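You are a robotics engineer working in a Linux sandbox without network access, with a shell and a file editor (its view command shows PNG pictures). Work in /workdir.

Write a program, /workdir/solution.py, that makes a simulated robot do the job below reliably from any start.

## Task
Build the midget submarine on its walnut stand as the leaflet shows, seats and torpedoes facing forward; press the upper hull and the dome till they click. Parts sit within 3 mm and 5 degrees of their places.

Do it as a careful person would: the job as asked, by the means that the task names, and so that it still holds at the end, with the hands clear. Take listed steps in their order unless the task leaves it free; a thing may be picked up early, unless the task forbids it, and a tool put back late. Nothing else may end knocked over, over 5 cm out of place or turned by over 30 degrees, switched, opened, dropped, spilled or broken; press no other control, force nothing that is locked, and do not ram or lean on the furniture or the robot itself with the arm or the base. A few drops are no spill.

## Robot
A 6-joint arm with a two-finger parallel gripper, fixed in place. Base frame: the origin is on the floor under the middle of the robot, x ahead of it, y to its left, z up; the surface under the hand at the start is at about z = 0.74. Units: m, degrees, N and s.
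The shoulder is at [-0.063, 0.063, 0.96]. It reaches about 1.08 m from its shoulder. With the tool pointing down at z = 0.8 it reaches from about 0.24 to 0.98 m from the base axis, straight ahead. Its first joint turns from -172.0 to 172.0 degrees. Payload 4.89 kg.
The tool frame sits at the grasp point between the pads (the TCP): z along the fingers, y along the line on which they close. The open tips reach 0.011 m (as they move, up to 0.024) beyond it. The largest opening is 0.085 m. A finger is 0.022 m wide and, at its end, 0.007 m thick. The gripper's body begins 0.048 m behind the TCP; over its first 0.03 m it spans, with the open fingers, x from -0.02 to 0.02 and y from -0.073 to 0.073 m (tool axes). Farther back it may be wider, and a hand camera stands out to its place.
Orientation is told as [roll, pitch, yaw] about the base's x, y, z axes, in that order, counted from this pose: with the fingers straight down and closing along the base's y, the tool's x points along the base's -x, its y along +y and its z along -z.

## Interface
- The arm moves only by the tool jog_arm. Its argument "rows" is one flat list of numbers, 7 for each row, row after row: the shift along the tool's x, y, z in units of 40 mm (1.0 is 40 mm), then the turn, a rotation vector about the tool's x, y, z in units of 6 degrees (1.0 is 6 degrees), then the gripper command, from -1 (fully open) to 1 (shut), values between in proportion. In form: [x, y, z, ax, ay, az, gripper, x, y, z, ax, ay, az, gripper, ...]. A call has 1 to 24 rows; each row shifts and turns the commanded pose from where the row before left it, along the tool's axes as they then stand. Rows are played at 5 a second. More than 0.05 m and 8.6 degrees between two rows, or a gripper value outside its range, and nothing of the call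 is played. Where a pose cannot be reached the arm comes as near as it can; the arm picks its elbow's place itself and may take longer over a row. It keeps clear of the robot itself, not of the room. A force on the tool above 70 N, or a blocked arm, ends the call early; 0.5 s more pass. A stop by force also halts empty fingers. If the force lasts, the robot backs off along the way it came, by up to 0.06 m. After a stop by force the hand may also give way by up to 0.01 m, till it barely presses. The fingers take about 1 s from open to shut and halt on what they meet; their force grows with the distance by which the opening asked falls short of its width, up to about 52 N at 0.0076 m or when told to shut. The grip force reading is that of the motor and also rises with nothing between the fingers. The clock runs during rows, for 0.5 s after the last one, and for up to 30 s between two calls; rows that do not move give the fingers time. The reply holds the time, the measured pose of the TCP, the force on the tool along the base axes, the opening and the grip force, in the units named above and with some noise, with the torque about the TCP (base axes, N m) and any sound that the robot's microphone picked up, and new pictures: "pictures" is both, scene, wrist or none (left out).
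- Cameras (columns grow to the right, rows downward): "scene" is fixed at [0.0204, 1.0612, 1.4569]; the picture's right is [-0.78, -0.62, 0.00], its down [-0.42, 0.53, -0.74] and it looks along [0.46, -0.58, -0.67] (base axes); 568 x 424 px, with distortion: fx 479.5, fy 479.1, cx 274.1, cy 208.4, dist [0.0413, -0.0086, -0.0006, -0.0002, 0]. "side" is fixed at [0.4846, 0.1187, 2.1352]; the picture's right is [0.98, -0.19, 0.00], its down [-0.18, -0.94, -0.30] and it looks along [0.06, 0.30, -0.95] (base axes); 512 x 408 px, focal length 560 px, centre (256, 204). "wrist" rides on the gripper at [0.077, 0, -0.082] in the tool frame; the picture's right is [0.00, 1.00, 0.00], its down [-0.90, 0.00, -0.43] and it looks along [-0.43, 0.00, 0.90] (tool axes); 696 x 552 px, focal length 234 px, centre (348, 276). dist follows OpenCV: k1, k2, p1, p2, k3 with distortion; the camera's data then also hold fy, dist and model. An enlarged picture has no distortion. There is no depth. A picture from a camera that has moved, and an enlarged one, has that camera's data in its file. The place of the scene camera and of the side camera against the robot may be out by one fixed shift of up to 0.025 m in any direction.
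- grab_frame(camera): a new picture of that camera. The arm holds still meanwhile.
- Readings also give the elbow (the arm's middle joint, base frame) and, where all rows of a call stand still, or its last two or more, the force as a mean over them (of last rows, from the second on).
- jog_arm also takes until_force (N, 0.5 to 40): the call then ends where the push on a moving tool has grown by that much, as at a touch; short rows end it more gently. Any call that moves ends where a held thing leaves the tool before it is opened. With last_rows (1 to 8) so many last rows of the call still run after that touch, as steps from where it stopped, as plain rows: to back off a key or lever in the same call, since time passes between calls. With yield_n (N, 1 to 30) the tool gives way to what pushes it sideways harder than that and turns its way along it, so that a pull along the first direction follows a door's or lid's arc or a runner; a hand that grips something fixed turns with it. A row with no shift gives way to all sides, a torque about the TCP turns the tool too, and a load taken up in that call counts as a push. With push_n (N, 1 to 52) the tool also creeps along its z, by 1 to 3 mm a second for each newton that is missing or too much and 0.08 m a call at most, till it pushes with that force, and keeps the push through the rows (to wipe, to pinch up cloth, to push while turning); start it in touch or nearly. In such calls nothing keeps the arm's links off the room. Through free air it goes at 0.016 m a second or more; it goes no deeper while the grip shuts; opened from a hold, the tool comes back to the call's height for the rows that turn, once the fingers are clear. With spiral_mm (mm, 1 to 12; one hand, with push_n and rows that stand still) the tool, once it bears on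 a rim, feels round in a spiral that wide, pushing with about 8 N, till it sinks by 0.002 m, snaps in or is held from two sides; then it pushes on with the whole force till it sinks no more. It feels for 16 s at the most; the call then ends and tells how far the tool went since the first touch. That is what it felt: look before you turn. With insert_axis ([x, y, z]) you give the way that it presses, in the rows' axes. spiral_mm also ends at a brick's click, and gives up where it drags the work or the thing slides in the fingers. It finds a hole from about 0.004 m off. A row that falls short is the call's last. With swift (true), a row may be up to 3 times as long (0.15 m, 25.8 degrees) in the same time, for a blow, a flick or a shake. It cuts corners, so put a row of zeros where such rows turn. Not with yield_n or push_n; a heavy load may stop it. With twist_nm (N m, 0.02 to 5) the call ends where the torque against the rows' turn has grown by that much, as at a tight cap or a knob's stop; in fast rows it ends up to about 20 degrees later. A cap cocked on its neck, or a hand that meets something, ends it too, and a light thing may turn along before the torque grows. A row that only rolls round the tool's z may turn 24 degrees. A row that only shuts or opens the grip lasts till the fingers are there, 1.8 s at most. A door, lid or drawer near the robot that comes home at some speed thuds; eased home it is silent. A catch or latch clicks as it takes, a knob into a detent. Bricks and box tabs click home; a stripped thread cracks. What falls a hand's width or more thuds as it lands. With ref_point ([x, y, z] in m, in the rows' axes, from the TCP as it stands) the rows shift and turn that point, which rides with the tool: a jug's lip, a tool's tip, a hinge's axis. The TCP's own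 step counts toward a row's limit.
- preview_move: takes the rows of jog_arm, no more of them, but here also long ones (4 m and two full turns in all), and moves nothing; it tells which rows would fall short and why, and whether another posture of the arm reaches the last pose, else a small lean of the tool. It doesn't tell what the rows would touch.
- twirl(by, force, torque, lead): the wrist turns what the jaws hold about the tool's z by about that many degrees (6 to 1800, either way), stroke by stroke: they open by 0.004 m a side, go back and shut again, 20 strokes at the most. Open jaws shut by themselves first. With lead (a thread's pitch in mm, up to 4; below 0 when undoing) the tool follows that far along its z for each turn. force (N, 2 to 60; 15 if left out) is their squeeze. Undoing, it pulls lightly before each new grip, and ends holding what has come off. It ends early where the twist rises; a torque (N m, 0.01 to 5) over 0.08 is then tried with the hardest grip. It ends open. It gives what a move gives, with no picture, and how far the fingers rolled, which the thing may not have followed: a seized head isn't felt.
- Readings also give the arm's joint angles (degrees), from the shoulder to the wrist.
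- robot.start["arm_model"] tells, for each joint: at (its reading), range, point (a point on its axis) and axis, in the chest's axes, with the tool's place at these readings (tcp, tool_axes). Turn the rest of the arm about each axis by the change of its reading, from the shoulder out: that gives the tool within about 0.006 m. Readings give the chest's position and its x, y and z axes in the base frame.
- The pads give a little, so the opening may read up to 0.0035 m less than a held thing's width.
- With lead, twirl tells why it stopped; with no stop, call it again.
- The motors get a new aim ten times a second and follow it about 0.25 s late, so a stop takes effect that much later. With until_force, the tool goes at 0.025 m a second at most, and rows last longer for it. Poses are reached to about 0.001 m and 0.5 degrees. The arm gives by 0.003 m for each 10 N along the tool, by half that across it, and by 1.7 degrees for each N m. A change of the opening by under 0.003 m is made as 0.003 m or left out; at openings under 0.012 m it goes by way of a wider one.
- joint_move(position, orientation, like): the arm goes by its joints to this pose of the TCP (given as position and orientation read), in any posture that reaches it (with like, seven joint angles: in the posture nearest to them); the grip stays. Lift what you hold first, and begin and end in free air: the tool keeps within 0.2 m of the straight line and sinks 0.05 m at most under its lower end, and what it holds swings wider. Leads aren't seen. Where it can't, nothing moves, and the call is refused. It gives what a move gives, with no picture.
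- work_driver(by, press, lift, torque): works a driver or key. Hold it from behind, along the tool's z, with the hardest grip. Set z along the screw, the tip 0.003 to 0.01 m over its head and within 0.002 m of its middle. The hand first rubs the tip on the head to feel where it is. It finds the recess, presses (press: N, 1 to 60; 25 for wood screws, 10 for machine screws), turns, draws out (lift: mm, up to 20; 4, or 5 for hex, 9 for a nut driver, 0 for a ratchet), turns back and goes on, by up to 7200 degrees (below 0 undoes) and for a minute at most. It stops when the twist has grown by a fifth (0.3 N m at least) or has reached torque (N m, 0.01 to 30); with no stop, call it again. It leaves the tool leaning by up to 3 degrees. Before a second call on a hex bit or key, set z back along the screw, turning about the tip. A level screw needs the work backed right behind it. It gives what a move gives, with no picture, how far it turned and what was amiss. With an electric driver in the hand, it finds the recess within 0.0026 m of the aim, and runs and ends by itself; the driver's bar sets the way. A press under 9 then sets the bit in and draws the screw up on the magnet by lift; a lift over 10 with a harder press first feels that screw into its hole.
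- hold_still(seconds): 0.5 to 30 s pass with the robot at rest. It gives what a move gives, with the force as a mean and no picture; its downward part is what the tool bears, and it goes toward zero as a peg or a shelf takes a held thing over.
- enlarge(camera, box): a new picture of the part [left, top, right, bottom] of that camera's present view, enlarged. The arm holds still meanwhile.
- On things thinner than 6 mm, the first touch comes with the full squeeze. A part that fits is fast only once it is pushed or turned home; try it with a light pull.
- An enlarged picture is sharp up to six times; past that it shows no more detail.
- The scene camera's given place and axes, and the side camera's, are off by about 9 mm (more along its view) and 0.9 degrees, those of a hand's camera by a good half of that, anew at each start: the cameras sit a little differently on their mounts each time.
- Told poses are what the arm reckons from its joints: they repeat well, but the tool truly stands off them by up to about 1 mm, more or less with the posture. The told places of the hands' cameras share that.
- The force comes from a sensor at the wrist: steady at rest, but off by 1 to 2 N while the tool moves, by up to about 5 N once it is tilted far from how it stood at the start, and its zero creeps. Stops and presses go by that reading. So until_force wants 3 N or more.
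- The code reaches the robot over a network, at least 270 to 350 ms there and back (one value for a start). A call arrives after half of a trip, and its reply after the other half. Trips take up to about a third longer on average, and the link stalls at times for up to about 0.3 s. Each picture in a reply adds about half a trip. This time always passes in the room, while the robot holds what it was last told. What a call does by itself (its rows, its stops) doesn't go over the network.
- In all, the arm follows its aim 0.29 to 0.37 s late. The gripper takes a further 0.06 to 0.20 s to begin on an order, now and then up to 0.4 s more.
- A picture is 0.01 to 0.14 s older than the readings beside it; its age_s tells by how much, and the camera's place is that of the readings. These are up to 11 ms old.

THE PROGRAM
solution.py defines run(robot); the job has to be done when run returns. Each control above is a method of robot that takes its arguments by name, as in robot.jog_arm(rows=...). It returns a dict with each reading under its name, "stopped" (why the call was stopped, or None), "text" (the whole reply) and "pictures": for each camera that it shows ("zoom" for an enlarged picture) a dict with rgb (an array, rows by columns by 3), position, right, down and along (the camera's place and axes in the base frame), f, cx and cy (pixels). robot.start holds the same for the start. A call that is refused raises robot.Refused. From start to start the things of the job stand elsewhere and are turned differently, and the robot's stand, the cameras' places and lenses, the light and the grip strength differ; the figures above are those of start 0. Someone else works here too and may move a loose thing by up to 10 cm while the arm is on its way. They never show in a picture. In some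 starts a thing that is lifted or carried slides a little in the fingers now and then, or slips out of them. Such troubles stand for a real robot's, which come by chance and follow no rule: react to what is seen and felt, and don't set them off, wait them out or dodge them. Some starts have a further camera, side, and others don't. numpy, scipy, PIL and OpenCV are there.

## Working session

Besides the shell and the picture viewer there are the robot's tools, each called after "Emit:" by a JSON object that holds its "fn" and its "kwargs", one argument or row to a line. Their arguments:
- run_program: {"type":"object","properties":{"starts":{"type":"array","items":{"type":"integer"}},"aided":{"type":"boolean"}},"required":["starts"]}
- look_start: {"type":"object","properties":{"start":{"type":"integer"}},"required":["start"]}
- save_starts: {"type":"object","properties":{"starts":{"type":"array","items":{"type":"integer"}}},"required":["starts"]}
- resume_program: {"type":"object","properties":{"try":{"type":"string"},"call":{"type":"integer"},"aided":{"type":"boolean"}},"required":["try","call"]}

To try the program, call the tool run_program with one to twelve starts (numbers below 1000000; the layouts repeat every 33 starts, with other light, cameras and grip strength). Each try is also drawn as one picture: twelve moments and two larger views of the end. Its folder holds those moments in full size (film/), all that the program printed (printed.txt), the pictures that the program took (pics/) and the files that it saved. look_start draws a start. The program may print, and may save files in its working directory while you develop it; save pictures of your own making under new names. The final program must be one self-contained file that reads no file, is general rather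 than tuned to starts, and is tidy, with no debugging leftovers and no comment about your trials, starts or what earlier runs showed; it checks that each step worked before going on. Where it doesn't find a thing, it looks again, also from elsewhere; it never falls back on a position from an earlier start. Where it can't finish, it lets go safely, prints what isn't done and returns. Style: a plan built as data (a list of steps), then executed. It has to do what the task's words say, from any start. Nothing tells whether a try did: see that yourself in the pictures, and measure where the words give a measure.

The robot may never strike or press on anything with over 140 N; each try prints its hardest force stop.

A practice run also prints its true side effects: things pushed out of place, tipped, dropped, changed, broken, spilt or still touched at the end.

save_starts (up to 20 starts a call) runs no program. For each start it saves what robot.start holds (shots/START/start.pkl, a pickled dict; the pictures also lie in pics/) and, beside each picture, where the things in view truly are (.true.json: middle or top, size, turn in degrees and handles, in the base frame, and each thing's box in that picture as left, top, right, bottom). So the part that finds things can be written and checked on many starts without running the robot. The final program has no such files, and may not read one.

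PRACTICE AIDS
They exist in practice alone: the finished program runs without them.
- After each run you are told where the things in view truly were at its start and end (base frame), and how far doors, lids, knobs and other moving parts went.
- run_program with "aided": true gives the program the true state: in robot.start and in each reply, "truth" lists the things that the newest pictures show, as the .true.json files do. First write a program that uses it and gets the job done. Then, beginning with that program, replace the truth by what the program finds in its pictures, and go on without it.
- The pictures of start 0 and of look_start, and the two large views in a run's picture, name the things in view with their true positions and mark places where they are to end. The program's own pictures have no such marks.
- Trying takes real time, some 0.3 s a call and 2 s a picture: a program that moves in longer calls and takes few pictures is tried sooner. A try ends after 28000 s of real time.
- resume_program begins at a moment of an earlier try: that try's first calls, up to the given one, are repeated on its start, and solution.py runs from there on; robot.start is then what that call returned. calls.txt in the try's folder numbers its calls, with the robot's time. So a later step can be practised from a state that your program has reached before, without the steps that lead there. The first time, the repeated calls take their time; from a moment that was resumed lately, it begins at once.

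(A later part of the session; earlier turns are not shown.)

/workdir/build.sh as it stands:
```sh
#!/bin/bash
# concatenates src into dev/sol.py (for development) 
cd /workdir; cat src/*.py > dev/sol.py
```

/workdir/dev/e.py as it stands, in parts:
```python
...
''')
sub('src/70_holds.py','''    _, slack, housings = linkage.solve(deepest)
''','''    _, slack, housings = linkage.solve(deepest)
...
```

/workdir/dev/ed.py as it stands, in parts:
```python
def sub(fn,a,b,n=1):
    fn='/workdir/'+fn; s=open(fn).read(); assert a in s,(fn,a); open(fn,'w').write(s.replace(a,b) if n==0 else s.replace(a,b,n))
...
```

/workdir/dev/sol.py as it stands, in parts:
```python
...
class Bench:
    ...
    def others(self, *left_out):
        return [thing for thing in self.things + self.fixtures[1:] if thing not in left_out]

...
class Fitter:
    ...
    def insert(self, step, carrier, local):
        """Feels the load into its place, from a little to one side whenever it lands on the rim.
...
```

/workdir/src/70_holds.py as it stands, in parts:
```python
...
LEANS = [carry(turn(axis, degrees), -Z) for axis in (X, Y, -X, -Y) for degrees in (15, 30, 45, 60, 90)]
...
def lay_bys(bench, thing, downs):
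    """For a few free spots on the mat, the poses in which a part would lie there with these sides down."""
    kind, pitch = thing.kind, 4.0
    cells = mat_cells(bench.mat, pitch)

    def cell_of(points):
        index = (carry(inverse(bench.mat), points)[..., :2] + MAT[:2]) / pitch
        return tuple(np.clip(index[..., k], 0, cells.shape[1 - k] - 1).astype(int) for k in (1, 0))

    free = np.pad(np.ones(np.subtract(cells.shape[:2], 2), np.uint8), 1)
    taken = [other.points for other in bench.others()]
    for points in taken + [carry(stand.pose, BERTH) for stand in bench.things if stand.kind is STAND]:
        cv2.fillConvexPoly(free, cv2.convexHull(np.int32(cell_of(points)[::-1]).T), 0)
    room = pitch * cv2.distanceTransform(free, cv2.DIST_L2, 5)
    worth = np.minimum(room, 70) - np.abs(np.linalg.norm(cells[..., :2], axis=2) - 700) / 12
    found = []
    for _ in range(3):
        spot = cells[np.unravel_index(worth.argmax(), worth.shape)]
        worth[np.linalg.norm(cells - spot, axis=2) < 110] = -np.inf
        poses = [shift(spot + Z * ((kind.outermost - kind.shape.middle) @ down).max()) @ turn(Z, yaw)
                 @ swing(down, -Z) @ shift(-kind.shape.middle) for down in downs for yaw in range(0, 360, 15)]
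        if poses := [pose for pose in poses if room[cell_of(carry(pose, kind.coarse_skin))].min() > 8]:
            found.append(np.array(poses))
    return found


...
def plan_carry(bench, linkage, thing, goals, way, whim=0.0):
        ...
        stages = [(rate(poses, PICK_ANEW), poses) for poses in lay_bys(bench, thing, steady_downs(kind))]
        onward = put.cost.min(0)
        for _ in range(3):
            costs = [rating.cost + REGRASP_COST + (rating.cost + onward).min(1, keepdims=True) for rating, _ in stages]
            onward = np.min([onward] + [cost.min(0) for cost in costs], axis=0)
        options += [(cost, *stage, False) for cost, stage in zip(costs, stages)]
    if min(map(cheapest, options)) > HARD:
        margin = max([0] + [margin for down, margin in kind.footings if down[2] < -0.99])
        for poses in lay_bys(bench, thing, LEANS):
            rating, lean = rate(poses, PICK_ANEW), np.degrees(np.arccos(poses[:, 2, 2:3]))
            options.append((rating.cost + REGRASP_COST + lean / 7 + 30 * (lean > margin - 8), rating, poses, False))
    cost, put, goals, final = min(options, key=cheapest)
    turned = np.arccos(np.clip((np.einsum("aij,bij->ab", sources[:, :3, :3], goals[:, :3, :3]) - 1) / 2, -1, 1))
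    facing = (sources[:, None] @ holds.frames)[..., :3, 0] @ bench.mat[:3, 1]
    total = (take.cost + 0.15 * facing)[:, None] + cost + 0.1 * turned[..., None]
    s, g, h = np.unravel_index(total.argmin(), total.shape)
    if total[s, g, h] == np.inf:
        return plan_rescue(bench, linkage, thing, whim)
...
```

```bash
cd /workdir; cat src/80_scout.py
```

```text
# ---------------------------------------------------------------- looking for things and at them

# Spots on the mat with the heading, slant and rise from which they are seen to calibrate the camera.
CALIBRATION = (((-200, -20), -70, 35, 20), ((0, -30), -145, 30, 20), ((0, 0), -95, 35, 15), ((-280, 20), 0, 15, 10),
               ((0, -60), 0, -5, 5), ((280, 20), 0, 15, 10), ((200, -20), 80, 35, 20), ((0, -30), 140, 30, 20))
# Rows across the mat with their least slant, and the stations along each.
SWEEP = ((-110, 15, (400, 200, 0, -200, -400)), (120, 5, (-400, -200, 0, 200, 400)))
OUTSKIRTS = ((300, 15, (450, 280, -280, -450, -620)), (100, 5, (-650,)), (-100, 5, (-650,)))
# The parts of the bench, by centre and extent, that are searched one by one for a thing that is hard to find.
TILES = [((x, y), (150, 135)) for x in (-390, -130, 130, 390) for y in (-80, 160)]
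OUTER_TILES = [((x, 370), (170, 100)) for x in (-620, -300, 330)] + [((-650, y), (130, 135)) for y in (-80, 160)]
UNDERSIDE = np.array([(x, y, 23) for x in range(-115, 116, 23) for y in (20, 40, 60)])  # of the boat, on the stand
HEAP = 125  # how high over the mat a fallen part may lie
SURE = 0.55  # the worth from which a find needs no second thought


def heading_of(mat):
    return np.degrees(np.arctan2(mat[1, 1], mat[0, 1]))


def find_mat(arm, camera):
    """Calibrates the camera on the mat and returns the mat's frame; each time it fails, it looks from elsewhere."""
    views = [View(picture) for picture in arm.robot.start["pictures"].values()]
    for veer in (0, 15, -15, 30):
        with contextlib.suppress(Trouble):
            mat, wide, close = rough_mat(views), [], []
            for spot, heading, slant, rise in CALIBRATION:
                pose = camera.stance(carry(mat, (*spot, 0)), heading_of(mat) + heading + veer, slant, 270, rise)
                if arm.linkage.reaches(pose[None])[0]:
                    arm.move(pose)
                    wide.append(camera.shoot())
                    close.append(camera.shoot((174, 30), 2))
            views += wide
            camera.mount, mat = calibrate(wide, close, mat)
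            return mat
    raise Trouble("the camera could not be calibrated on the mat")


class Scout:
    """Keeps the bench's record of things true to what the camera sees."""

    def __init__(self, camera, pilot):
        self.camera, self.pilot, self.bench, self.arm = camera, pilot, pilot.bench, pilot.arm
        self.headings = itertools.cycle((0, 25, -25, 60, -60))
        self.phantoms, self.tiles = [], TILES

    def usable(self, poses):
        poses = np.array(poses)
        poses = poses[self.arm.linkage.reaches(poses, 8)]
        return poses[self.pilot.gaps(poses, 30) >= 30] if len(poses) else poses

    def sweep(self, rows):
        """Pictures of the mat and of the table round it, each time from other sides."""
        views, mat, heading = [], self.bench.mat, heading_of(self.bench.mat) + next(self.headings)
        for across, least, stations in rows:
            for along in stations:
                poses = self.usable([self.camera.stance(carry(mat, (along, across, 0)), heading, slant, distance, 15)
                                     for distance in (265, 340) for slant in range(least, 50, 5)])
                if len(poses):
                    self.pilot.travel(poses[0])
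                    views += [self.camera.shoot((left, 50), 2) for left in
                              (174 if along < -300 else 348, 174 if along > 300 else 0)]
        return views

    def take_stock(self, focus=None):
        """Looks the bench over, most closely round a focus.

        If something stays missing, it looks again, also under the boat and farther out on the table.
        """
        for again in (False, True):
            views = [] if focus is None else self.close_ups(padded(focus[None], 70), 3)
            if again and (stand := self.bench.one(STAND)):
                views += self.close_ups(carry(stand.pose, UNDERSIDE), 4)
            self.tiles = TILES + OUTER_TILES * again
            self.account(views + self.sweep(SWEEP + OUTSKIRTS * again), focus)
            if not self.bench.missing():
                break

    def account(self, views, focus):
        """Finds anew whatever the views do not show where it was."""
        bench = self.bench
        if bench.leaflet is None:
            bench.leaflet = find_leaflet(views, bench.mat)
            if bench.leaflet:
                bench.add_fixture(bench.leaflet, bench.mat)
        evidence = [Evidence(view, bench.mat) for view in views]
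        for item in evidence if bench.leaflet else ():
            item.cover(bench.leaflet, bench.mat)
        stand, lost = bench.one(STAND), []
        for thing in [thing for thing in bench.things if thing.root is not stand]:
            find = judge(thing.kind, thing.pose, evidence, bench.without(thing))
            if not plausible(find) or find.worth < 0.6 * thing.worth:
                bench.things.remove(thing)
                lost.append(thing)
        if stand:
            self.follow(stand, evidence)
        for thing, item in itertools.product(bench.things, evidence):
            item.explain(thing)
        doubtful = []
        for kind in bench.missing():
            if (thing := self.seek(kind, evidence, lost, focus)) and thing.worth < SURE - 0.1:
                doubtful.append(thing)
        self.note_rests(evidence)
        if stand := bench.one(STAND):
            self.survey(stand)
        for thing in doubtful:
            for _ in range(3):
                with contextlib.suppress(Trouble):
                    self.examine(thing)
                if thing in bench.things or not (thing := self.seek(thing.kind, evidence, lost, focus)):
                    break

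    def note_rests(self, evidence):
        for rest in find_rests(evidence, self.bench.mat):
            if self.bench.rest_at(rest.middle) is None:
                self.bench.add_fixture(rest, np.eye(4))

    def uncover(self, points):
        """Looks where a large part has lain, for the rests that it hid."""
        self.note_rests([Evidence(view, self.bench.mat, self.bench.things) for view in self.close_ups(points, 3)])

    def follow(self, stand, evidence):
        """Finds the stand with all that is built on it, in case it was moved."""
        bench, whole = self.bench.without(*stand.family), stand.joined(stand.family)
        find = judge(whole, stand.pose, evidence, bench)
        if not convincing(find):
            find = search(whole, evidence, bench)
        if not plausible(find):
            raise Trouble("the stand is not in sight")
        stand.move(find.pose)

    def finds(self, kind, evidence, lost, focus):
        """Searches for a thing: where it was or belongs, round the focus, on the boat, and all over the bench."""
        bench, stand = self.bench, self.bench.one(STAND)
        yield search(kind, evidence, bench)
        guesses = [thing.pose for thing in lost if thing.kind is kind]
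        if kind is PERISCOPE:
            guesses += [shift(*rest.middle[:2], bench.mat[2, 3]) for rest in find_rests(evidence, bench.mat)]
        for step in PLAN:
            if step.kind is kind and (carrier := bench.one(step.carrier)) and not carrier.bears(step.place):
                guesses.append(carrier.pose @ shift(step.place))
        for guess in guesses:
            yield judge(kind, guess, evidence, bench, (5, 3, 2, 1.2, 0.7))
        heaps = [] if focus is None else [(focus, (40, 40, HEAP)), (focus, (100, 100, HEAP))]
        if stand and focus is not None:
            heaps += [(carry(stand.pose, (x, 35, 0)), (110, 90, HEAP)) for x in (-100, 90)]
        for centre, extent in heaps:
            yield search(kind, evidence, bench, carry(inverse(bench.mat), centre)[:2], extent)
        for tile in self.tiles:
            yield search(kind, evidence, bench, *tile)

    def seek(self, kind, evidence, lost, focus):
        """Puts the best find of a kind on record, if there is one; those far off the mat count for less.

        Finds that did not bear a closer look are passed over, till nothing else is left.
        """
        def rank(find):
            middle = carry(inverse(bench.mat) @ find.pose, kind.shape.middle)
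            return find.worth - 0.003 * max((np.abs(middle[:2]) - MAT[:2]).max() - 30, 0)

        bench, best = self.bench, None
        fresh = [item.without([thing for thing in self.phantoms if thing.kind is kind]) for item in evidence]
        for find in self.finds(kind, fresh, lost, focus):
            best = max(best or find, find, key=rank)
            if rank(best) > SURE:
                break
        if not plausible(best):
            self.phantoms = [thing for thing in self.phantoms if thing.kind is not kind]
            return None
        thing = Thing(kind, kind.nearest_twin(best.pose, bench.mat), best.worth)
        bench.things.append(thing)
        for item in evidence:
            item.explain(thing)
        return thing

    def stances(self, points, count, *left_out):
        """Tool poses from which some points are in plain sight, each from another side."""
        target = (points.min(0) + points.max(0)) / 2
        distance = 150 + 0.6 * np.linalg.norm(points - target, axis=1).max()
        poses = self.usable([self.camera.stance(target, heading, slant, distance + extra, np.clip(35 - slant, 0, 20))
                             for heading in range(0, 360, 20) for slant in (20, 38, 55, 68) for extra in (0, 50, 110)])
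        if not len(poses):
            raise Trouble("there is no place to look from")
        near = [(shape, pose) for shape, pose in self.bench.blockers(*left_out)
                if np.linalg.norm(carry(pose, shape.middle) - target) < shape.radius + 150]
        sights = (poses @ self.camera.mount)[:, :3, 3] - target
        worth = np.array([1.5 * np.mean(~hidden(points, target + sight, near)) - np.linalg.norm(sight) / 300
                          - abs(angle(sight, Z) - 42) / 100 for sight in sights])
        chosen, here, sides = [], self.arm.pose, unit(sights[:, :2])
        for _ in range(count):
            spread = np.min([np.minimum(np.linalg.norm(sides - sides[k], axis=1), 1.35) for k in chosen] or [0], axis=0)
            joints = self.arm.linkage.solve(np.r_[[here], poses])[0]
            chosen.append(np.argmax(worth + spread - np.abs(joints[1:] - joints[0]).max(1) / 600))
            here = poses[chosen[-1]]
        return poses[chosen]

    def close_ups(self, points, count, *left_out):
        views = []
        self.pilot.open_hand()
        for pose in self.stances(points, count, *left_out):
            self.pilot.travel(pose)
            views.append(self.camera.frame_up(padded(points, 14)))
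        return views

    def examine(self, thing):
        """Measures a loose thing from close by, and from all round if it is tipped, unclear or has moved."""
        tipped = angle(thing.pose[:3, 2], Z) > 10 and thing.kind.axle is not X
        for count in (4, 4, 4) if tipped else (2, 4, 4, 4):
            before, views = thing.pose, self.close_ups(thing.points, count, thing)
            find = self.recognise(thing, views)
            pose = lettering_up(find.pose, views) if thing.kind is NAMEPLATE else find.pose
            thing.move(thing.kind.nearest_twin(pose, before))
            if thing.kind.same(pose, before, 10, 181 if count > 2 else 30) and (count > 2 or find.support > 0.55):
                return thing.move(self.measure(thing, views).pose)
        raise Trouble(f"the {thing.kind.name} cannot be made out")

    def recognise(self, thing, views):
        """Finds a loose thing in close-ups of where it was; if it is not there, it is struck from the record."""
        bench, kind = self.bench.without(thing), thing.kind
        evidence = [Evidence(view, bench.mat, bench.things) for view in views]
        find = judge(kind, thing.pose, evidence, bench)
        for extent in ((50, 50), (50, 50, HEAP)):
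            if not convincing(find):
                find = search(kind, evidence, bench, carry(inverse(bench.mat), thing.middle)[:2], extent)
        find = disambiguate(kind, find, evidence, bench, thorough=True)
        if not convincing(find):
            self.bench.things.remove(thing)
            self.phantoms.append(thing)
            raise Trouble(f"the {kind.name} is not where it was")
        return find

    def measure(self, thing, views):
        """Fits a thing freely, from where it is thought to be."""
        return best_fit(thing.kind.shape, thing.pose, views, self.bench.blockers(thing),
                        hops_along(*thing.pose[:3, :3].T), slack=(4, 4, 4, 5, 5, 5))

    def confirm(self, part, place, views):
        """A part's fit: square in its place, unless it clearly lies otherwise. The boat as a whole may heel."""
        square = fit(part.kind.shape, part.kind.nearest_twin(place, part.pose), views, self.bench.blockers(part),
                     (2, 1.5, 1, 0.7), (0.2, 0.2, 0.2, 0.01, 0.01, 0.5))
        odds = -1 if part.kind is LOWER_HULL else 0.22
        free = self.measure(part, views) if square.support < 0.9 - odds else square
        return square if square.support > free.support - odds else free

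    def align(self, thing, views, *left_out):
        """Shifts the stand on the mat till a thing of the assembly, with what is mounted on it, fits the views."""
        parts = [part for part in thing.family if part not in left_out]
        found = best_fit(thing.joined(parts).shape, thing.pose, views, self.bench.blockers(*parts),
                         hops_along(*thing.pose[:3, :2].T, lengths=(3,)), slack=(3, 3, 0.01, 0.001, 0.001, 1))
        if found.support < 0.4:
            raise Trouble(f"the {thing.kind.name} is not where it should be")
        thing.root.move(found.pose @ inverse(thing.pose) @ thing.root.pose)

    def survey(self, stand):
        """Measures the stand itself from all round; it is taken to lie flat on the mat."""
        flat = swing(stand.pose[:3, 2], Z) @ frame(stand.pose[:3, :3])
        stand.move(shift(*stand.pose[:2, 3], self.bench.mat[2, 3]) @ flat)
        self.align(stand, self.close_ups(stand.points, 3, *stand.family), *stand.family[1:])

    def in_view(self, thing):
        """Whether other things leave most of a thing open to the camera, from where the hand now is."""
        eye = (self.arm.pose @ self.camera.mount)[:3, 3]
        return hidden(carry(thing.pose, thing.kind.coarse_skin), eye, self.bench.blockers(thing)).mean() < 0.5

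    def sight(self, thing, points):
        """Places a thing as it lies from where the hand now is: by its own edges, or by all that is joined to it."""
        for subject, room, enough in ((thing, 0, 0.42), (thing.root, 60, 0.34)):
            kind = subject.joined(subject.family) if room else thing.kind
            view = self.camera.frame_up(padded(points, room))
            pivot = carry(inverse(subject.pose), points.mean(0))
            found = fit(kind.shape, subject.pose, [view], self.bench.blockers(*subject.family if room else [thing]),
                        (2.5, 1.5, 1, 0.7), (0.6, 0.6, 0.02 if thing.root.kind is STAND else 0.15, 0.001, 0.001, 0.5), pivot=pivot)
            moved = apart(found.pose @ shift(pivot), subject.pose @ shift(pivot))
            if found.support > enough and found.length > 40 and np.all(np.less(moved, (2.5, 3))):
                return thing.root.move(found.pose @ inverse(subject.pose) @ thing.root.pose)
        raise Trouble(f"the {thing.kind.name} is not where it was")

    def sight_load(self, doubt=0.0):
        """Measures how the load sits between the fingers; tells whether it has slid.

        From one picture, a slide downwards looks much like a shift across. So the load is taken to sit
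        as it was gripped, or else to have sunk, or else to have turned too, unless the edges say otherwise.
        """
        arm, kind, guess, closing = self.arm, self.arm.load.kind, self.arm.load_pose, self.arm.pose[:3, 1]
        view = self.camera.frame_up(padded(carry(guess, kind.outermost), 12))
        view.screens.pop()
        down = unit(closing * closing[2] - Z)
        pivot = carry(arm.hold, (0, 0, tip_depth(arm.opening) - 5))
        fitting = dict(shape=kind.shape, guess=guess, views=[view], blockers=(), pivot=pivot, blind=closing)
        sliding = dict(fitting, drift=0.3, axes=np.array([np.cross(closing, down), closing, down]).T)
        turns = [about(carry(guess, pivot), turn(closing, degrees)) for degrees in (5, -5, 12, -12)]
        fits = (fit(**fitting, reaches=(2.5, 1.5, 1, 0.6), slack=(0.5, 0.5, 0.1, 0.1, 0.5, 0.1), axes=arm.pose[:3, :3]),
                best_fit(**sliding, hops=hops_along(down), slack=(0.03, 0.3, 8, 0.3, 0.5, 0.3)),
                best_fit(**sliding, hops=(hops_along(down) + turns) * 2, slack=(0.03, 0.3, 8, 0.3, 10, 0.3)))
        strayed = np.linalg.norm(carry(fits[0].pose, pivot) - carry(guess, pivot)) > 0.9
        choice = np.argmax([found.support - odds * (1 - doubt) for found, odds in zip(fits, (0.3 * strayed, 0.12, 0.24))])
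        if fits[choice].support < (0.35 if choice else 0.25) or not kind.same(fits[choice].pose, guess, 20, 30):
            raise Trouble(f"the {kind.name} has shifted in the fingers")
        arm.hold = inverse(fits[choice].pose) @ arm.pose
        return choice > 0


def lettering_up(pose, views):
    """The nameplate's pose, or that pose upside down if the lettering lies in its lower half."""
    def roughness(pose):
        x, z = np.meshgrid(np.arange(-29, 29, 0.5), np.arange(14.3, 17.5, 0.5))
        strips = [sample(view.shades, view.project(carry(pose, np.stack(
            [x, 0 * x + 2.04 * np.sign(carry(inverse(pose), view.eye)[1]), z], -1)))) for view in views]
        return np.percentile(np.abs(np.diff(strips, axis=2)).mean(-1), 70, axis=(1, 2)).sum()

    flipped = pose @ half_turn(X, NAMEPLATE.shape.middle)
    return flipped if roughness(flipped) > roughness(pose) else pose


def padded(points, by):
    return (points[:, None] + by * np.r_[np.eye(3), -np.eye(3)]).reshape(-1, 3)


def plausible(find):
    return find.worth > 0.1


def convincing(find):
    return find.worth > 0.15 and find.support > 0.4
```

```bash
cd /workdir; cat src/85_hands.py src/75_pilot.py; cat dev/t25.py
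```

```text
# ---------------------------------------------------------------- taking and placing

SQUEEZE = 8.0
TOUCH, LIGHT_TOUCH = 5.0, 3.8
PULL, WEDGE_FORCE, CLICK_FORCE = 8.0, 28.0, 56.0
TRIES = [0.55 * np.sqrt(k) * np.array([np.cos(2.4 * k), np.sin(2.4 * k), 0]) for k in range(12)]
# The cradle arms clasp the pillars without any play. So the arms of one side go down beside the pillars
# and bear on them while the others are lowered: (across, up, roll in degrees) from the first touch.
ROCKING = ((-1, 2.4, 2), (-1, -1.3, 2), (3, -1.3, 2), (3, -2.6, 2), (3, -2.6, -1), (0, -2.6, 0))


class Fitter:
    """Takes parts and puts them in their places."""

    def __init__(self, scout):
        self.scout, self.pilot, self.bench, self.arm = scout, scout.pilot, scout.bench, scout.arm

    def take(self, thing, plan):
        arm, back, makeshift = self.arm, shift(0, 0, -HOVER), plan.goal is None
        thing.pose = plan.source
        arm.set_opening(plan.opening)
        self.pilot.travel(thing.pose @ plan.hold @ back)
        with contextlib.suppress(*[Trouble] * (makeshift or not self.scout.in_view(thing))):
            self.scout.sight(thing, padded(thing.points, 10))
        tool = thing.pose @ plan.hold
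        arm.settle(tool @ back, tool[:3, 2], np.zeros((1, 3)), min(0.9, (plan.opening - plan.width) / 6))
        if arm.feel(tool, TOUCH, 5) and (tool - arm.pose)[:3, 3] @ tool[:3, 2] > max(plan.spare - 2, 1.2):
            self.miss(tool, "the fingers met something on their way")
        arm.set_opening(0 if makeshift else plan.width - SQUEEZE)
        if not min(plan.width - 2.5, 2.5 if makeshift else 99) < arm.opening < plan.width + 1.5:
            self.miss(tool, "the fingers did not close on it")
        off = inverse(tool) @ arm.pose
        self.bench.things.remove(thing)
        arm.load, arm.hold = thing, plan.hold @ shift(off[0, 3], 0, off[2, 3]) @ frame(spin(spin_vector(off) * Y))
        if arm.feel(self.lift_off([Z, -tool[:3, 2]] if makeshift else [Z]), PULL, 4):
            self.let_go(plan.opening)
            self.miss(tool, "it is stuck")

    def miss(self, tool, reason):
        """Gives up taking a part with the tool in this pose."""
        self.bench.misses.append(tool)
        raise Trouble(reason)

    def lift_off(self, ways):
        """A pose up to a finger's length along one of the ways, where the hand and its load have the most room."""
        poses = np.array([shift(way * length) @ self.arm.aim for way in ways for length in range(6, 29, 2)])
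        gaps = self.pilot.gaps(poses, 8).reshape(len(ways), -1)
        worth = gaps.round() + 3 * np.minimum.accumulate(np.minimum(gaps + 1, 0), 1)
        return poses[np.argmax(worth + np.linspace(0, 0.5, gaps.shape[1]))]

    def carry_aside(self, thing, plan):
        self.take(thing, plan)
        if plan.goal is None:
            self.put_back()
        else:
            self.set_down(plan.goal, plan.release)

    def stand_off(self, tool, way, least):
        """How far back along the way the hand and its load are clear of everything."""
        distances = least + np.arange(0, 60, 3.0)
        poses = np.array([shift(-way * distance) @ tool for distance in distances])
        return distances[np.argmax(np.minimum(self.pilot.gaps(poses, 8), 7.5) + 99 * self.arm.linkage.reaches(poses, 2))]

    def insert(self, step, carrier, local):
        """Feels the load into its place, from a little to one side whenever it lands on the rim.

        A load that twice stops at the same depth in its guide is home, too: it has slid in the fingers.
        """
        arm, corners, stops = self.arm, self.arm.load.kind.outermost, []
        way = carrier.pose[:3, :3] @ step.way
        ahead = corners @ local[:3, :3].T @ step.way
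        leading = corners[ahead > ahead.max() - step.depth - 0.5]
        back = shift(-way * self.stand_off(carrier.pose @ local @ arm.hold, way, step.depth + 7))
        self.pilot.travel(back @ carrier.pose @ local @ arm.hold)
        for k, offset in enumerate(TRIES):
            if k % 3 == 0:
                if self.scout.sight_load(k / len(TRIES)):
                    self.check_hold(carrier.pose @ local, way)
                self.scout.sight(carrier, padded(carry(carrier.pose @ local, corners), 25))
            tool = shift(carry(swing(Z, way), offset)) @ carrier.pose @ local @ arm.hold
            arm.settle(back @ tool, way, carry(inverse(arm.hold), 0.6 * leading + 0.4 * leading.mean(0)),
                       0.35 + np.ptp(leading, axis=0).max() / 1200)
            short = self.seat(step, tool, way)
            if short < (5 if step.click else 2) or any(abs(short - stop) < 0.8 for stop in stops):
                return
            stops += [short] * int(short < min(step.depth - 2.5, 7) and not step.rock)
            if arm.feel(back @ tool, PULL, 4):
                return
        raise Trouble("it does not go into its place")

    def seat(self, step, tool, way):
        """Lowers the load and, if it has entered its guide, pushes it home; returns by how much it stays short."""
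        def short(pose):
            return (tool - pose)[:3, 3] @ way

        arm, free = self.arm, self.arm.force
        arm.feel(shift(way * (4 if step.push else -0.5)) @ tool, TOUCH if step.push else LIGHT_TOUCH, 1.5)
        if short(arm.pose) > step.depth - 2.5 or not step.push:
            return short(arm.pose)
        for side in SIDES * 2 if step.rock else ():
            top = short(arm.pose)
            self.rock(step.rock, side)
            if short(arm.press(way, 12, free, 3)) < max(top - 0.6, 1):
                arm.press(way, WEDGE_FORCE, free, 3)
                return 0.0
        return short(arm.press(way, 9, free, short(arm.pose) + 1.5))

    def rock(self, pivot, side):
        arm, poses = self.arm, [self.arm.aim]
        for across, up, roll in ROCKING:
            goal = arm.load_pose @ shift(0, side * across, up) @ about(pivot, turn(X, side * roll)) @ arm.hold
            poses += arm.line(poses[-1], goal, 0.7, 0.5) + [goal]
        arm.play(poses[1:], rest=1)

    def point_at(self, *spots):
        """Brings the shut fingers over the easiest of some spots; returns the tool's pose that touches it."""
        arm, over = self.arm, shift(0, 0, 12)
        tools = np.array([spot @ turn(Z, yaw) @ frame(DOWN) @ shift(0, 0, -tip_depth(0))
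                          for spot in spots for yaw in (0, 90, 180, 270)])
        joints = arm.linkage.solve(np.r_[[arm.pose], tools])[0]
        room = np.minimum(self.pilot.gaps(over @ tools, 10, 2), self.pilot.gaps(shift(0, 0, 4) @ tools, 10, 2) + 6)
        tool = tools[np.argmax(room + 99 * arm.linkage.reaches(over @ tools) - np.abs(joints[1:] - joints[0]).max(1) / 400)]
        self.pilot.travel(self.pilot.raised(tool, self.bench.top() + 15))
        arm.set_opening(0)
        self.pilot.travel(over @ tool)
        arm.settle(over @ tool, -Z, np.zeros((1, 3)), 0.6)
        return tool

    def click(self, spot):
        """Presses down at a spot till it clicks."""
        arm, tool = self.arm, self.point_at(spot)
        free = arm.force
        if arm.feel(shift(0, 0, -8) @ tool, TOUCH, 1.5):
            arm.press(-Z, CLICK_FORCE, free, 8)
        arm.move(shift(0, 0, 25) @ arm.aim, step=12)

    def right(self, hull):
        """Brings a boat that heels over back onto an even keel, by a push on its higher cradle or torpedo."""
        arm, rise = self.arm, hull.pose[2, 1]
        side = np.sign(rise)
        laden = any(side * carry(inverse(hull.pose), rider.middle)[1] > 40 for rider in hull.riders)
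        x, y, radius = (10, CRADLE_Y, 9.08) if laden else (60, CRADLE_Y + 11, 1.5)
        axle = hull.pose @ shift(x, side * y, -15.3)
        tool = self.point_at(*(axle @ turn(X, -side * lean) @ shift(0, 0, radius) for lean in (10, 15, 22)))
        arm.feel(shift(0, 0, -(y + 6) * abs(rise)) @ tool, 20, 1)
        arm.move(arm.aim @ shift(0, 0, -20), step=10)

    def rate_hold(self, poses, way=-Z):
        """What it would cost to set the load into each pose, held as it is."""
        arm = self.arm
        holds = Holds(*map(np.array, ([arm.hold], [arm.opening], [-1.0], [-1.0], [0.0], [0.0])))
        return rate_holds(self.bench, arm.linkage, arm.load, holds, poses, RELEASE, way).cost[:, 0]

    def check_hold(self, goal, way):
        if self.rate_hold(goal[None], way)[0] == np.inf:
            raise Trouble("it has slid too far in the fingers")

    def set_down(self, goal, opening):
        arm, above = self.arm, shift(0, 0, 20)
        self.pilot.travel(above @ goal @ arm.hold)
        with contextlib.suppress(Trouble):
            self.scout.sight_load()
        if not arm.feel(shift(0, 0, -6) @ goal @ arm.hold, LIGHT_TOUCH, 2):
            arm.feel(shift(0, 0, -25) @ arm.aim, LIGHT_TOUCH, 2)
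        self.let_go(opening)

    def put_back(self):
        """Lays the load on a free spot or where it was taken from, or else straight down."""
        arm, load, opening = self.arm, self.arm.load, self.arm.opening + 6
        places = lay_bys(self.bench, load, steady_downs(load.kind)) + lay_bys(self.bench, load, [-arm.load_pose[2, :3]])
        costs = [np.minimum(self.rate_hold(poses), 99) + 0.3 * k for k, poses in enumerate(places)]
        places, costs = places + [load.pose[None]], costs + [np.array([20])]
        for k in np.argsort([cost.min() for cost in costs]):
            with contextlib.suppress(Trouble):
                if arm.load:
                    self.set_down(places[k][costs[k].argmin()], opening)
        if arm.load:
            arm.feel(shift(0, 0, -400) @ arm.aim, LIGHT_TOUCH, 5)
            self.let_go(opening)

    def let_go(self, opening):
        arm, thing = self.arm, self.arm.load
        thing.pose, arm.load = arm.load_pose, None
        self.bench.things.append(thing)
        arm.set_opening(opening)
        backs = along_z(np.tile(arm.aim, (9, 1, 1)), -np.linspace(HOVER, 0, 9))
        arm.move(backs[np.argmax(np.r_[arm.linkage.reaches(backs[:-1], 2), True])], step=8)

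    def withdraw(self):
        """Empties the hand and takes it out from among the things."""
        arm = self.arm
        if arm.load:
            self.put_back()
        elif self.pilot.gaps(arm.pose[None], 10)[0] < 10:
            arm.set_opening(max(arm.asked, arm.opening + 5))
            arm.feel(arm.aim @ shift(0, 0, -HOVER), 15, 5)


# ---------------------------------------------------------------- moving about the bench

AIR = 22.0
LEAST_CRUISE = 50.0


@lru_cache(maxsize=None)
def hand_skin(opening):
    return gripper(opening).skin(14.0)


class Pilot:
    """Finds ways through the air for the hand and for the load that it holds."""

    def __init__(self, arm, bench):
        self.arm, self.bench = arm, bench

    def opening(self):
        return round(max(self.arm.opening, self.arm.asked) / 2) * 2

    def points(self, poses, opening=None):
        arm, points = self.arm, hand_skin(opening or self.opening())
        if arm.load:
            points = np.r_[points, carry(inverse(arm.hold), arm.load.kind.coarse_skin)]
        return points @ poses[:, :3, :3].transpose(0, 2, 1) + poses[:, None, :3, 3]

    def gaps(self, poses, limit=AIR, opening=None):
        """For each pose of the tool, the least room round the hand, the load and the arm."""
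        points, housings = self.points(poses, opening), self.arm.linkage.solve(poses)[2]
        spikes = (self.bench.spikes(points[..., 2].min() - limit) - poses[:, None, :3, 3]) @ poses[:, :3, :3]
        pokes = gripper(opening or self.opening()).clearance(spikes.reshape(-1, 3), limit).reshape(spikes.shape[:2])
        return np.min([self.bench.clearance(points, limit).min(1), pokes.min(1, initial=limit),
                       self.bench.clearance(housings, limit + 52).min(1) - 52], axis=0)

    def raised(self, pose, level):
        """The pose lifted till nothing hangs below a level, and drawn in till the arm reaches it."""
        pose = shift(0, 0, max(level - self.points(pose[None])[..., 2].min(), 0)) @ pose
        inward = -unit(pose[:3, 3] * (1, 1, 0))
        options = np.array([shift(inward * distance) @ pose for distance in range(0, 400, 4)])
        return options[self.arm.linkage.reaches(options, 2).argmax()]

    def path_gaps(self, *goals, step=12):
        """The room along a path; there is none where the arm does not reach."""
        poses = np.array([goals[0]] + [pose for A, B in zip(goals, goals[1:]) for pose in self.arm.line(A, B, step)])
        here = np.linalg.norm((poses - self.arm.pose)[:, :3, 3], axis=1) < 20
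        return np.where(self.arm.linkage.reaches(poses, 0.5) | here, self.gaps(poses), -99)

    def way_out(self, pose):
        """A pose near this one from which the hand can rise freely: another one only under an overhang."""
        def tightness(out):
            gaps = self.path_gaps(pose, out, self.raised(out, self.bench.mat[2, 3] + 130), step=7)
            return gaps.min() < room - 1.5, np.sum(np.maximum(8 - gaps, 0) ** 2) + apart(pose, out)[0] / 8

        room = min(self.gaps(pose[None])[0], 8)
        if not tightness(pose)[0]:
            return pose
        sides = [-pose[:3, 2]] + [carry(turn(Z, yaw), X) for yaw in range(0, 360, 45)]
        return min([pose] + [shift(side * distance) @ pose for distance in (20, 45, 80) for side in sides], key=tightness)

    def ascent(self, pose, level):
        """Poses on the way from this one up to a level: straight up, as far as the arm's reach allows."""
        top = self.raised(pose, level)
        if np.allclose(top[:2], pose[:2]):
            return [pose, top]
        return [pose] + [self.raised(pose, height) for height in np.linspace(level - (top - pose)[2, 3], level, 6)[1:]]

    def travel(self, goal):
        """Goes up, across and down again, no higher than need be; failing that, by a detour nearer the base."""
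        start, paths = self.arm.pose, []
        leave, enter = self.way_out(start), self.way_out(goal)
        room = np.minimum(self.gaps(np.array([start, goal])), 8) - 3
        for detour, level in itertools.product((0, 120), self.bench.mat[2, 3] + np.arange(LEAST_CRUISE, 420, 25)):
            up, down = self.ascent(leave, level), self.ascent(enter, level)[::-1]
            across = [shift(-detour * unit(pose[:3, 3] * (1, 1, 0))) @ pose for pose in (up[-1], down[0]) if detour]
            margin = self.path_gaps(up[-1], *across, down[0]).min() - AIR + 1
            if margin > -10:
                margin = min(margin / 3, self.path_gaps(start, *up).min() - room[0], self.path_gaps(*down, goal).min() - room[1])
            paths.append((margin - detour / 100, up + across + down))
            if margin >= 0:
                break
        margin, path = max(paths, key=lambda path: path[0])
        if margin < -3:
            raise Trouble("there is no clear way there")
        self.arm.move(*path, goal)

    def open_hand(self):
        """Opens the empty hand wide, after raising it to where there is room for that."""
        arm = self.arm
        if not arm.load and arm.asked < FULL_OPENING:
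            poses = np.array([self.raised(arm.pose, self.bench.mat[2, 3] + height) for height in range(0, 300, 20)])
            room = np.min([self.gaps(poses, 15, opening) for opening in (50, 84)], axis=0)
            if apart(pose := poses[room.argmax()], arm.pose)[0] > 1:
                self.travel(pose)
            arm.asked = FULL_OPENING
"""dry run of one step from checkpoints: t25.py run:ck ..."""
from kin import *
for a in sys.argv[1:]:
    run,n=a.split(':'); arm,bench,d=state(run,int(n)); PL=sol.PLAN[:]; sol.PLAN[:]=PL[:len(d['extra'] or {})+1]; dry(run,int(n),-1); sol.PLAN[:]=PL
```

```bash
cd /workdir; cat dev/ed.py; cat dev/kin.py; cat dev/solution_dev.py; grep -n "def carry" -A8 src/10_geom.py; grep -n "class Kind" -A75 src/*.py | sed -n 1,100p
```

```text
def sub(fn,a,b,n=1):
    fn='/workdir/'+fn; s=open(fn).read(); assert a in s,(fn,a); open(fn,'w').write(s.replace(a,b) if n==0 else s.replace(a,b,n))
def cut(fn,a,b,new):
    """replace from marker a up to (not including) marker b; b=None: to the end"""
    fn='/workdir/'+fn; s=open(fn).read(); i=s.index(a); j=len(s) if b is None else s.index(b,i+1); open(fn,'w').write(s[:i]+new+s[j:])
"""kinematic dry run of the whole plan from a checkpoint, no vision, no physics"""
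from wrap import *
import glob
def state(run,n=None):
    run=f'/workdir/runs/{run}'
    if n is None: n=min(int(f.split('ck')[-1][:-4]) for f in glob.glob(f'{run}/ck*.pkl'))
    d=pickle.load(open(f'{run}/ck{n}.pkl','rb')); st=pickle.load(open(f'{run}/start.pkl','rb'))
    class R: start=st; n=0
    return KArm(R),load_bench(d['bench']),d
class KArm(Arm):
    rows=0; worst=99
    def play(s,poses,rest=0,**o):
        s.rows+=len(poses)+rest+4
        if len(poses):
            if not s.linkage.reaches(np.array(poses),0).all(): print('     !! unreachable rows',traceback.extract_stack(limit=3)[0].name)
            if getattr(s,'bench',None) and traceback.extract_stack(limit=3)[0].name in('travel','click','right','let_go'): s.audit([s.pose]+list(poses))
            s.pose=s.aim=poses[-1]
        s.opening=max(s.asked,getattr(s,'width',0))
    def audit(s,poses):
        P=[between(A,B,k) for A,B in zip(poses,poses[1:]) for k in np.arange(1,9)/8]; worst=(99,)
        for i,T in enumerate(P):
            op=round(max(s.asked,getattr(s,'width',0)) if s.load or i>32 else s.opening+(s.asked-s.opening)*i/32)
            for t in s.bench.things:
                if np.linalg.norm(t.middle-T[:3,3])<t.kind.shape.radius+150: worst=min(worst,(gripper(op).clearance(carry(inverse(T)@t.pose,t.kind.fine_skin),4).min(),t.kind.name,i,len(P),op))
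        if worst[0]<.7: print('     !! close',worst,[f.name for f in traceback.extract_stack(limit=6)[:-2]])
    def settle(s,goal,*a): s.play([goal])
    def press(s,*a): return s.pose
    def feel(s,goal,force,step):
        f=sys._getframe(1).f_code.co_name
        if f=='set_down': s.play(s.line(s.aim,shift(0,0,6)@goal,step)); return True
        s.play(s.line(s.aim,goal,step)); return f=='click'
class KCam(Camera):
    def frame_up(s,*a): pass
class KScout(Scout):
    def examine(s,t): s.close_ups(t.points,2,t)
    def sight(s,t,*a):
        if not s.arm.load and not s.in_view(t): print("     hidden",t.kind.name)
    def sight_load(s,*a): return False
    def measure(s,t,v): return Fit(t.pose,1,99)
    def confirm(s,t,p,v): return Fit(t.pose,1,99)
    def align(s,*a): pass
    def take_stock(s,*a): pass
    def uncover(s,p): s.close_ups(p,3)
class KFit(Fitter):
    def take(s,thing,plan):
        s.log.append('%s%s(%.1f %d>%d w%d/%d)'%(thing.kind.name,'' if plan.final else '*',plan.cost,angle((plan.source@plan.hold)[:3,2],-Z),-1 if plan.goal is None else angle((plan.goal@plan.hold)[:3,2],-Z),plan.width,plan.opening)) if plan.cost>s.show or not plan.final else 0
        s.arm.width=plan.width; Fitter.take(s,thing,plan)
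        if os.environ.get('V'): print('   ',thing.kind.name,'to',plan.goal is not None and (carry(inverse(s.bench.mat)@plan.goal,thing.kind.shape.middle).round(),(inverse(s.bench.mat)@plan.goal)[:3,0].round(2),'lean %d'%angle(plan.goal[:3,2],Z)),'tip',carry(plan.hold,(0,0,tip_depth(plan.width))).round(1))
    def seat(s,step,tool,*a): s.arm.pose=s.arm.aim=tool; return 0.
    def let_go(s,o): s.arm.width=0; Fitter.let_go(s,o)
    def click(s,*a): Fitter.click(s,*a); s.arm.clicks+=1; return True
def dry(run,n=None,show=1.5,edit=None):
    arm,bench,d=state(run,n); cam=KCam(arm); cam.mount=d['mount']; b=Builder(KScout(cam,Pilot(arm,bench))); b.fitter=KFit(b.scout); b.fitter.log=[]; b.fitter.show=show
    b.done={k:bench.things[i] for k,i in (d['extra'] or {}).items()}; b.surveyed=True; sol.TRIES_PER_STEP=5; t=time.process_time()
    if edit: edit(bench)
    if os.environ.get('AUDIT'): arm.bench=bench
    b.build(); print(run,'left',len(b.left()),'rows %ds cpu %ds'%(arm.rows/5,time.process_time()-t),' '.join(b.fitter.log)); return b
if __name__=='__main__':
    for r in sys.argv[1:]: dry(r)
import sys; sys.path.insert(0,'/workdir/dev')
from wrap import *
RUN,CK,CALL='030_start3319',654,686
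def run(robot):
    tolog(); verbose(); sol.TRIES_PER_STEP=8; sol.SNAGS=(Trouble,)
    try:
        if not RUN: return sol.run(Proxy(robot))
        robot,arm,cam,bench,done=restore(robot,RUN,CK); robot.n=CALL; arm.asked=arm.opening; scout=Scout(cam,Pilot(arm,bench)); scout.n_stock=1
        b=Builder(scout); b.surveyed=CK==CALL; b.done={k:bench.things[i] for k,i in (done or {}).items()}; b.clicks_before={k:-1 for k in b.done}
        b.focus=carry(bench.mat,(-80,80,20)); sol.PLAN[:]=sol.PLAN[:11]
        print('left',b.build()); b.retire()
    except Exception: traceback.print_exc(file=sys.stdout)
43:def carry(T, points):
44-    return np.asarray(points, float) @ T[:3, :3].T + T[:3, 3]
45-
46-
47-def angle(a, b):
48-    return np.degrees(np.arccos(np.clip(unit(a) @ unit(b), -1, 1)))
49-
50-
51-def apart(A, B):
src/55_search.py:106:class Kind:
src/55_search.py-107-    """A sort of thing: its shape, how it looks and rests, the turns that leave it the same, and whether it can tip."""
src/55_search.py-108-
src/55_search.py-109-    def __init__(self, name, solids, grips=(), twins=(), axle=None, tips=True):
src/55_search.py-110-        self.name, self.solids, self.axle, self.grips, self.tips = name, solids, axle, grips, tips
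src/55_search.py-111-        self.twins = [np.eye(4), *twins]
src/55_search.py-112-
src/55_search.py-113-    @cached_property
src/55_search.py-114-    def shape(self):
src/55_search.py-115-        return Shape(self.solids())
src/55_search.py-116-
src/55_search.py-117-    @property
src/55_search.py-118-    def small(self):
src/55_search.py-119-        return self.shape.radius < 60
src/55_search.py-120-
src/55_search.py-121-    @property
src/55_search.py-122-    def thin(self):
src/55_search.py-123-        return bool((self.shape.high - self.shape.low).min() < 6)
src/55_search.py-124-
src/55_search.py-125-    @cached_property
src/55_search.py-126-    def outermost(self):
src/55_search.py-127-        return self.shape.corners[np.unique((SIGHTS @ self.shape.corners.T).argmax(1))]
src/55_search.py-128-
src/55_search.py-129-    @cached_property
src/55_search.py-130-    def fine_skin(self):
src/55_search.py-131-        return self.shape.skin(2.5)
src/55_search.py-132-
src/55_search.py-133-    @cached_property
src/55_search.py-134-    def coarse_skin(self):
src/55_search.py-135-        return self.shape.skin(8.0)
src/55_search.py-136-
src/55_search.py-137-    @cached_property
src/55_search.py-138-    def balance(self):
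src/55_search.py-139-        """The centre of the shape's volume."""
src/55_search.py-140-        points = np.stack(np.meshgrid(*np.linspace(self.shape.low, self.shape.high, 22)[1:-1].T), -1).reshape(-1, 3)
src/55_search.py-141-        return points[self.shape.clearance(points, 1.0) < 0].mean(0)
src/55_search.py-142-
src/55_search.py-143-    @cached_property
src/55_search.py-144-    def footings(self):
src/55_search.py-145-        """The directions in which it can rest on a plane, and by how many degrees it may tilt on each."""
src/55_search.py-146-        hull = Solid(self.shape.corners, "mat")
src/55_search.py-147-        found = []
src/55_search.py-148-        for k, normal in enumerate(hull.normals):
src/55_search.py-149-            ends = hull.points[hull.edges[(hull.edges[:, 2:] == k).any(1), :2]] - self.balance
src/55_search.py-150-            height = ends[0, 0] @ normal
src/55_search.py-151-            outward = unit(np.cross(ends[:, 1] - ends[:, 0], normal))
src/55_search.py-152-            outward *= np.sign(np.sum(outward * (ends[:, 0] - ends.mean((0, 1))), 1))[:, None]
src/55_search.py-153-            found.append((normal, np.degrees(np.arctan2(np.sum(outward * ends[:, 0], 1).min(), height))))
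src/55_search.py-154-        return [(normal, margin) for normal, margin in found if margin > 0]
src/55_search.py-155-
src/55_search.py-156-    @cached_property
src/55_search.py-157-    def looks(self):
src/55_search.py-158-        """From each sight: points on the visible surface about the middle, their paints, and the area."""
src/55_search.py-159-        shape, found = self.shape, []
src/55_search.py-160-        for sight in SIGHTS:
src/55_search.py-161-            axes = swing(Z, sight)[:3, :3]
src/55_search.py-162-            eye = shape.middle + sight * (200 + 2 * shape.radius)
src/55_search.py-163-            flat = (shape.corners - shape.middle) @ axes[:, :2]
src/55_search.py-164-            hull = cv2.convexHull(flat.astype(np.float32))
src/55_search.py-165-            pitch = np.sqrt(cv2.contourArea(hull) / 400)
src/55_search.py-166-            grid = np.meshgrid(*[np.arange(low - pitch / 2, high + pitch, pitch) for low, high in zip(flat.min(0), flat.max(0))])
src/55_search.py-167-            grid = np.stack(grid, -1).reshape(-1, 2) @ axes[:, :2].T
src/55_search.py-168-            rays = unit(shape.middle + grid + RANDOM.uniform(-0.3, 0.3, grid.shape) * pitch - eye)
src/55_search.py-169-            depth, paint, _ = shape.cast(eye, rays)
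src/55_search.py-170-            hits = np.flatnonzero(paint >= 0)
src/55_search.py-171-            chosen = np.resize(RANDOM.permutation(hits), 300)
src/55_search.py-172-            found.append((eye + rays[chosen] * depth[chosen, None] - shape.middle, paint[chosen], len(hits) * pitch ** 2))
src/55_search.py-173-        return [np.array(column) for column in zip(*found)]
src/55_search.py-174-
src/55_search.py-175-    def nearest_twin(self, pose, like):
src/55_search.py-176-        """The pose that looks the same as this one and is turned the least from another."""
src/55_search.py-177-        poses = [pose @ twin for twin in self.twins]
src/55_search.py-178-        if self.axle is not None:
src/55_search.py-179-            for k, twin in enumerate(poses):
src/55_search.py-180-                R = twin[:3, :3].T @ like[:3, :3]
src/55_search.py-181-                sine = self.axle @ (R - R.T)[(2, 0, 1), (1, 2, 0)]
```

```bash
cd /workdir; cat > /tmp/e1.py <<'EOF'
import sys; sys.path.insert(0,'/workdir/dev')
from ed import *
sub('src/70_holds.py','''    taken = [other.points for other in bench.others()]
''','''    taken = [other.points for other in bench.others() if other is not thing or kind.small]
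''')
sub('src/70_holds.py','''    for _ in range(3):
        spot = cells''','''    while len(found) < 3 and worth.max() > -np.inf:
        spot = cells''')
sub('src/70_holds.py','''        for poses in lay_bys(bench, thing, LEANS):
''','''        leans = [down for down in LEANS if (kind.outermost @ down).max() - kind.balance @ down < 40]
        for poses in lay_bys(bench, thing, leans):
''')
EOF
python /tmp/e1.py; ./build.sh; cd dev; OMP_NUM_THREADS=1 V=1 AUDIT=1 timeout 500 python t25.py 038_start6008:1076 2>&1 | tail -20
```

```text
    upper hull to (array([ 62., -94.,  29.]), array([ 0.97, -0.26,  0.  ]), 'lean 45') tip [-82.4  -4.6  11.9]
    upper hull to (array([ 0., 41., 88.]), array([ 1., -0.,  0.]), 'lean 0') tip [-1.  -0.  34.9]
     !! close (np.float64(-3.6127443700491977), 'upper hull', 111, 112, 0) ['advance', 'click', 'click', 'feel']
     !! close (np.float64(-3.5980641135323577), 'upper hull', 0, 32, 0) ['advance', 'click', 'click', 'move']
038_start6008 left 0 rows 135s cpu 15s upper hull*(27.3 56>60 w23/29) upper hull(8.2 59>44 w10/20)
```

```bash
cd /workdir; cat dev/t23.py; ls runs | tail -70 | tr '\n' ' '; ls runs/038_start6008/*.pkl | tr '\n' ' '
```

```text
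"""dry run of many checkpoints; prints every hold (cost, tilts, closing yaw against the boat)"""
from kin import *
import kin
def take(s,thing,plan):
    st=s.bench.one(STAND).pose; y='-' if plan.goal is None else '%d'%min(a:=angle((plan.goal@plan.hold)[:3,1],st[:3,1]),180-a)
    s.log.append('%s%s(%.1f %d>%d y%s w%d)'%(thing.kind.name[:7].replace(' ',''),'' if plan.final else '*',plan.cost,angle((plan.source@plan.hold)[:3,2],-Z),-1 if plan.goal is None else angle((plan.goal@plan.hold)[:3,2],-Z),y,plan.width))
    s.arm.width=plan.width; Fitter.take(s,thing,plan)
KFit.take=take
for r in sys.argv[1:]: dry(r); sys.stdout.flush()
028_start3308 028_start3310 028_start3314 028_start3317 028_start3322 028_start3326 028_start3329 028_start3330 029_start3300 029_start3302 029_start3303 029_start3306 029_start3317 029_start3322 029_start3326 029_start3329 030_start3311 030_start3315 030_start3316 030_start3318 030_start3319 030_start3320 030_start3321 030_start3324 031_start3319 032_start3325 032_start3328 032_start3331 032_start3332 033_start5000 033_start5001 033_start5002 033_start5003 033_start5004 033_start5005 033_start5006 033_start5007 034_start3339 034_start3341 034_start3344 034_start3346 034_start3347 034_start3349 034_start3352 034_start3353 035_start3333 035_start3336 035_start3344 035_start3345 035_start3346 035_start3349 035_start3352 035_start3353 036_start3333 036_start3336 036_start3344 036_start3345 036_start3346 036_start3349 036_start3352 036_start3353 037_start3349 038_start6008 038_start6011 038_start6014 038_start6017 038_start6020 038_start6023 038_start6026 038_start6029 runs/038_start6008/acc1003.pkl runs/038_start6008/acc1061.pkl runs/038_start6008/acc107.pkl runs/038_start6008/acc193.pkl runs/038_start6008/acc340.pkl runs/038_start6008/acc479.pkl runs/038_start6008/acc54.pkl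 runs/038_start6008/acc702.pkl runs/038_start6008/acc764.pkl runs/038_start6008/acc824.pkl runs/038_start6008/acc882.pkl runs/038_start6008/acc942.pkl runs/038_start6008/ck1017.pkl runs/038_start6008/ck1076.pkl runs/038_start6008/ck113.pkl runs/038_start6008/ck134.pkl runs/038_start6008/ck200.pkl runs/038_start6008/ck210.pkl runs/038_start6008/ck254.pkl runs/038_start6008/ck281.pkl runs/038_start6008/ck296.pkl runs/038_start6008/ck355.pkl runs/038_start6008/ck376.pkl runs/038_start6008/ck400.pkl runs/038_start6008/ck430.pkl runs/038_start6008/ck495.pkl runs/038_start6008/ck514.pkl runs/038_start6008/ck540.pkl runs/038_start6008/ck566.pkl runs/038_start6008/ck594.pkl runs/038_start6008/ck60.pkl runs/038_start6008/ck621.pkl runs/038_start6008/ck655.pkl runs/038_start6008/ck716.pkl runs/038_start6008/ck779.pkl runs/038_start6008/ck840.pkl runs/038_start6008/ck897.pkl runs/038_start6008/ck958.pkl runs/038_start6008/fits.pkl runs/038_start6008/shots.pkl runs/038_start6008/start.pkl 
```

```bash
cd /workdir/dev; python - <<'EOF'
import glob,re,os
seen={}
for d in sorted(glob.glob('/workdir/runs/0[23]*_start*')):
    if glob.glob(d+'/ck*.pkl') and os.path.exists(d+'/start.pkl'):
        n=min(int(f.split('ck')[-1][:-4]) for f in glob.glob(d+'/ck*.pkl'))
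        if n<90: seen[int(d.split('start')[-1])%33]=os.path.basename(d)
print(len(seen)); open('/tmp/lay.txt','w').write('\n'.join(v for k,v in sorted(seen.items())))
print(sorted(seen))
EOF
cat /tmp/lay.txt | tr '\n' ' '; split -n l/2 /tmp/lay.txt /tmp/lay_; (OMP_NUM_THREADS=1 python t23.py $(cat /tmp/lay_aa) > /tmp/dry_a.txt 2>&1 &  OMP_NUM_THREADS=1 python t23.py $(cat /tmp/lay_ab) > /tmp/dry_b.txt 2>&1; wait); grep -c left /tmp/dry_a.txt /tmp/dry_b.txt
```

```text
28
[0, 1, 2, 3, 4, 5, 6, 7, 8, 9, 10, 11, 12, 13, 14, 15, 16, 17, 18, 19, 20, 21, 22, 23, 24, 26, 27, 29]
036_start3333 027_start1 038_start6008 036_start3336 027_start4 038_start6011 034_start3339 027_start7 038_start6014 026_start9 028_start3310 038_start6017 036_start3345 036_start3346 038_start6020 030_start3315 036_start3349 038_start6023 030_start3318 036_start3352 038_start6026 030_start3321 029_start3322 038_start6029 030_start3324 029_start3326 027_start27 029_start3329
Still running in the background as job /tmp/bash_jobs.1000/0d94a862e15e (pid 15696).
```

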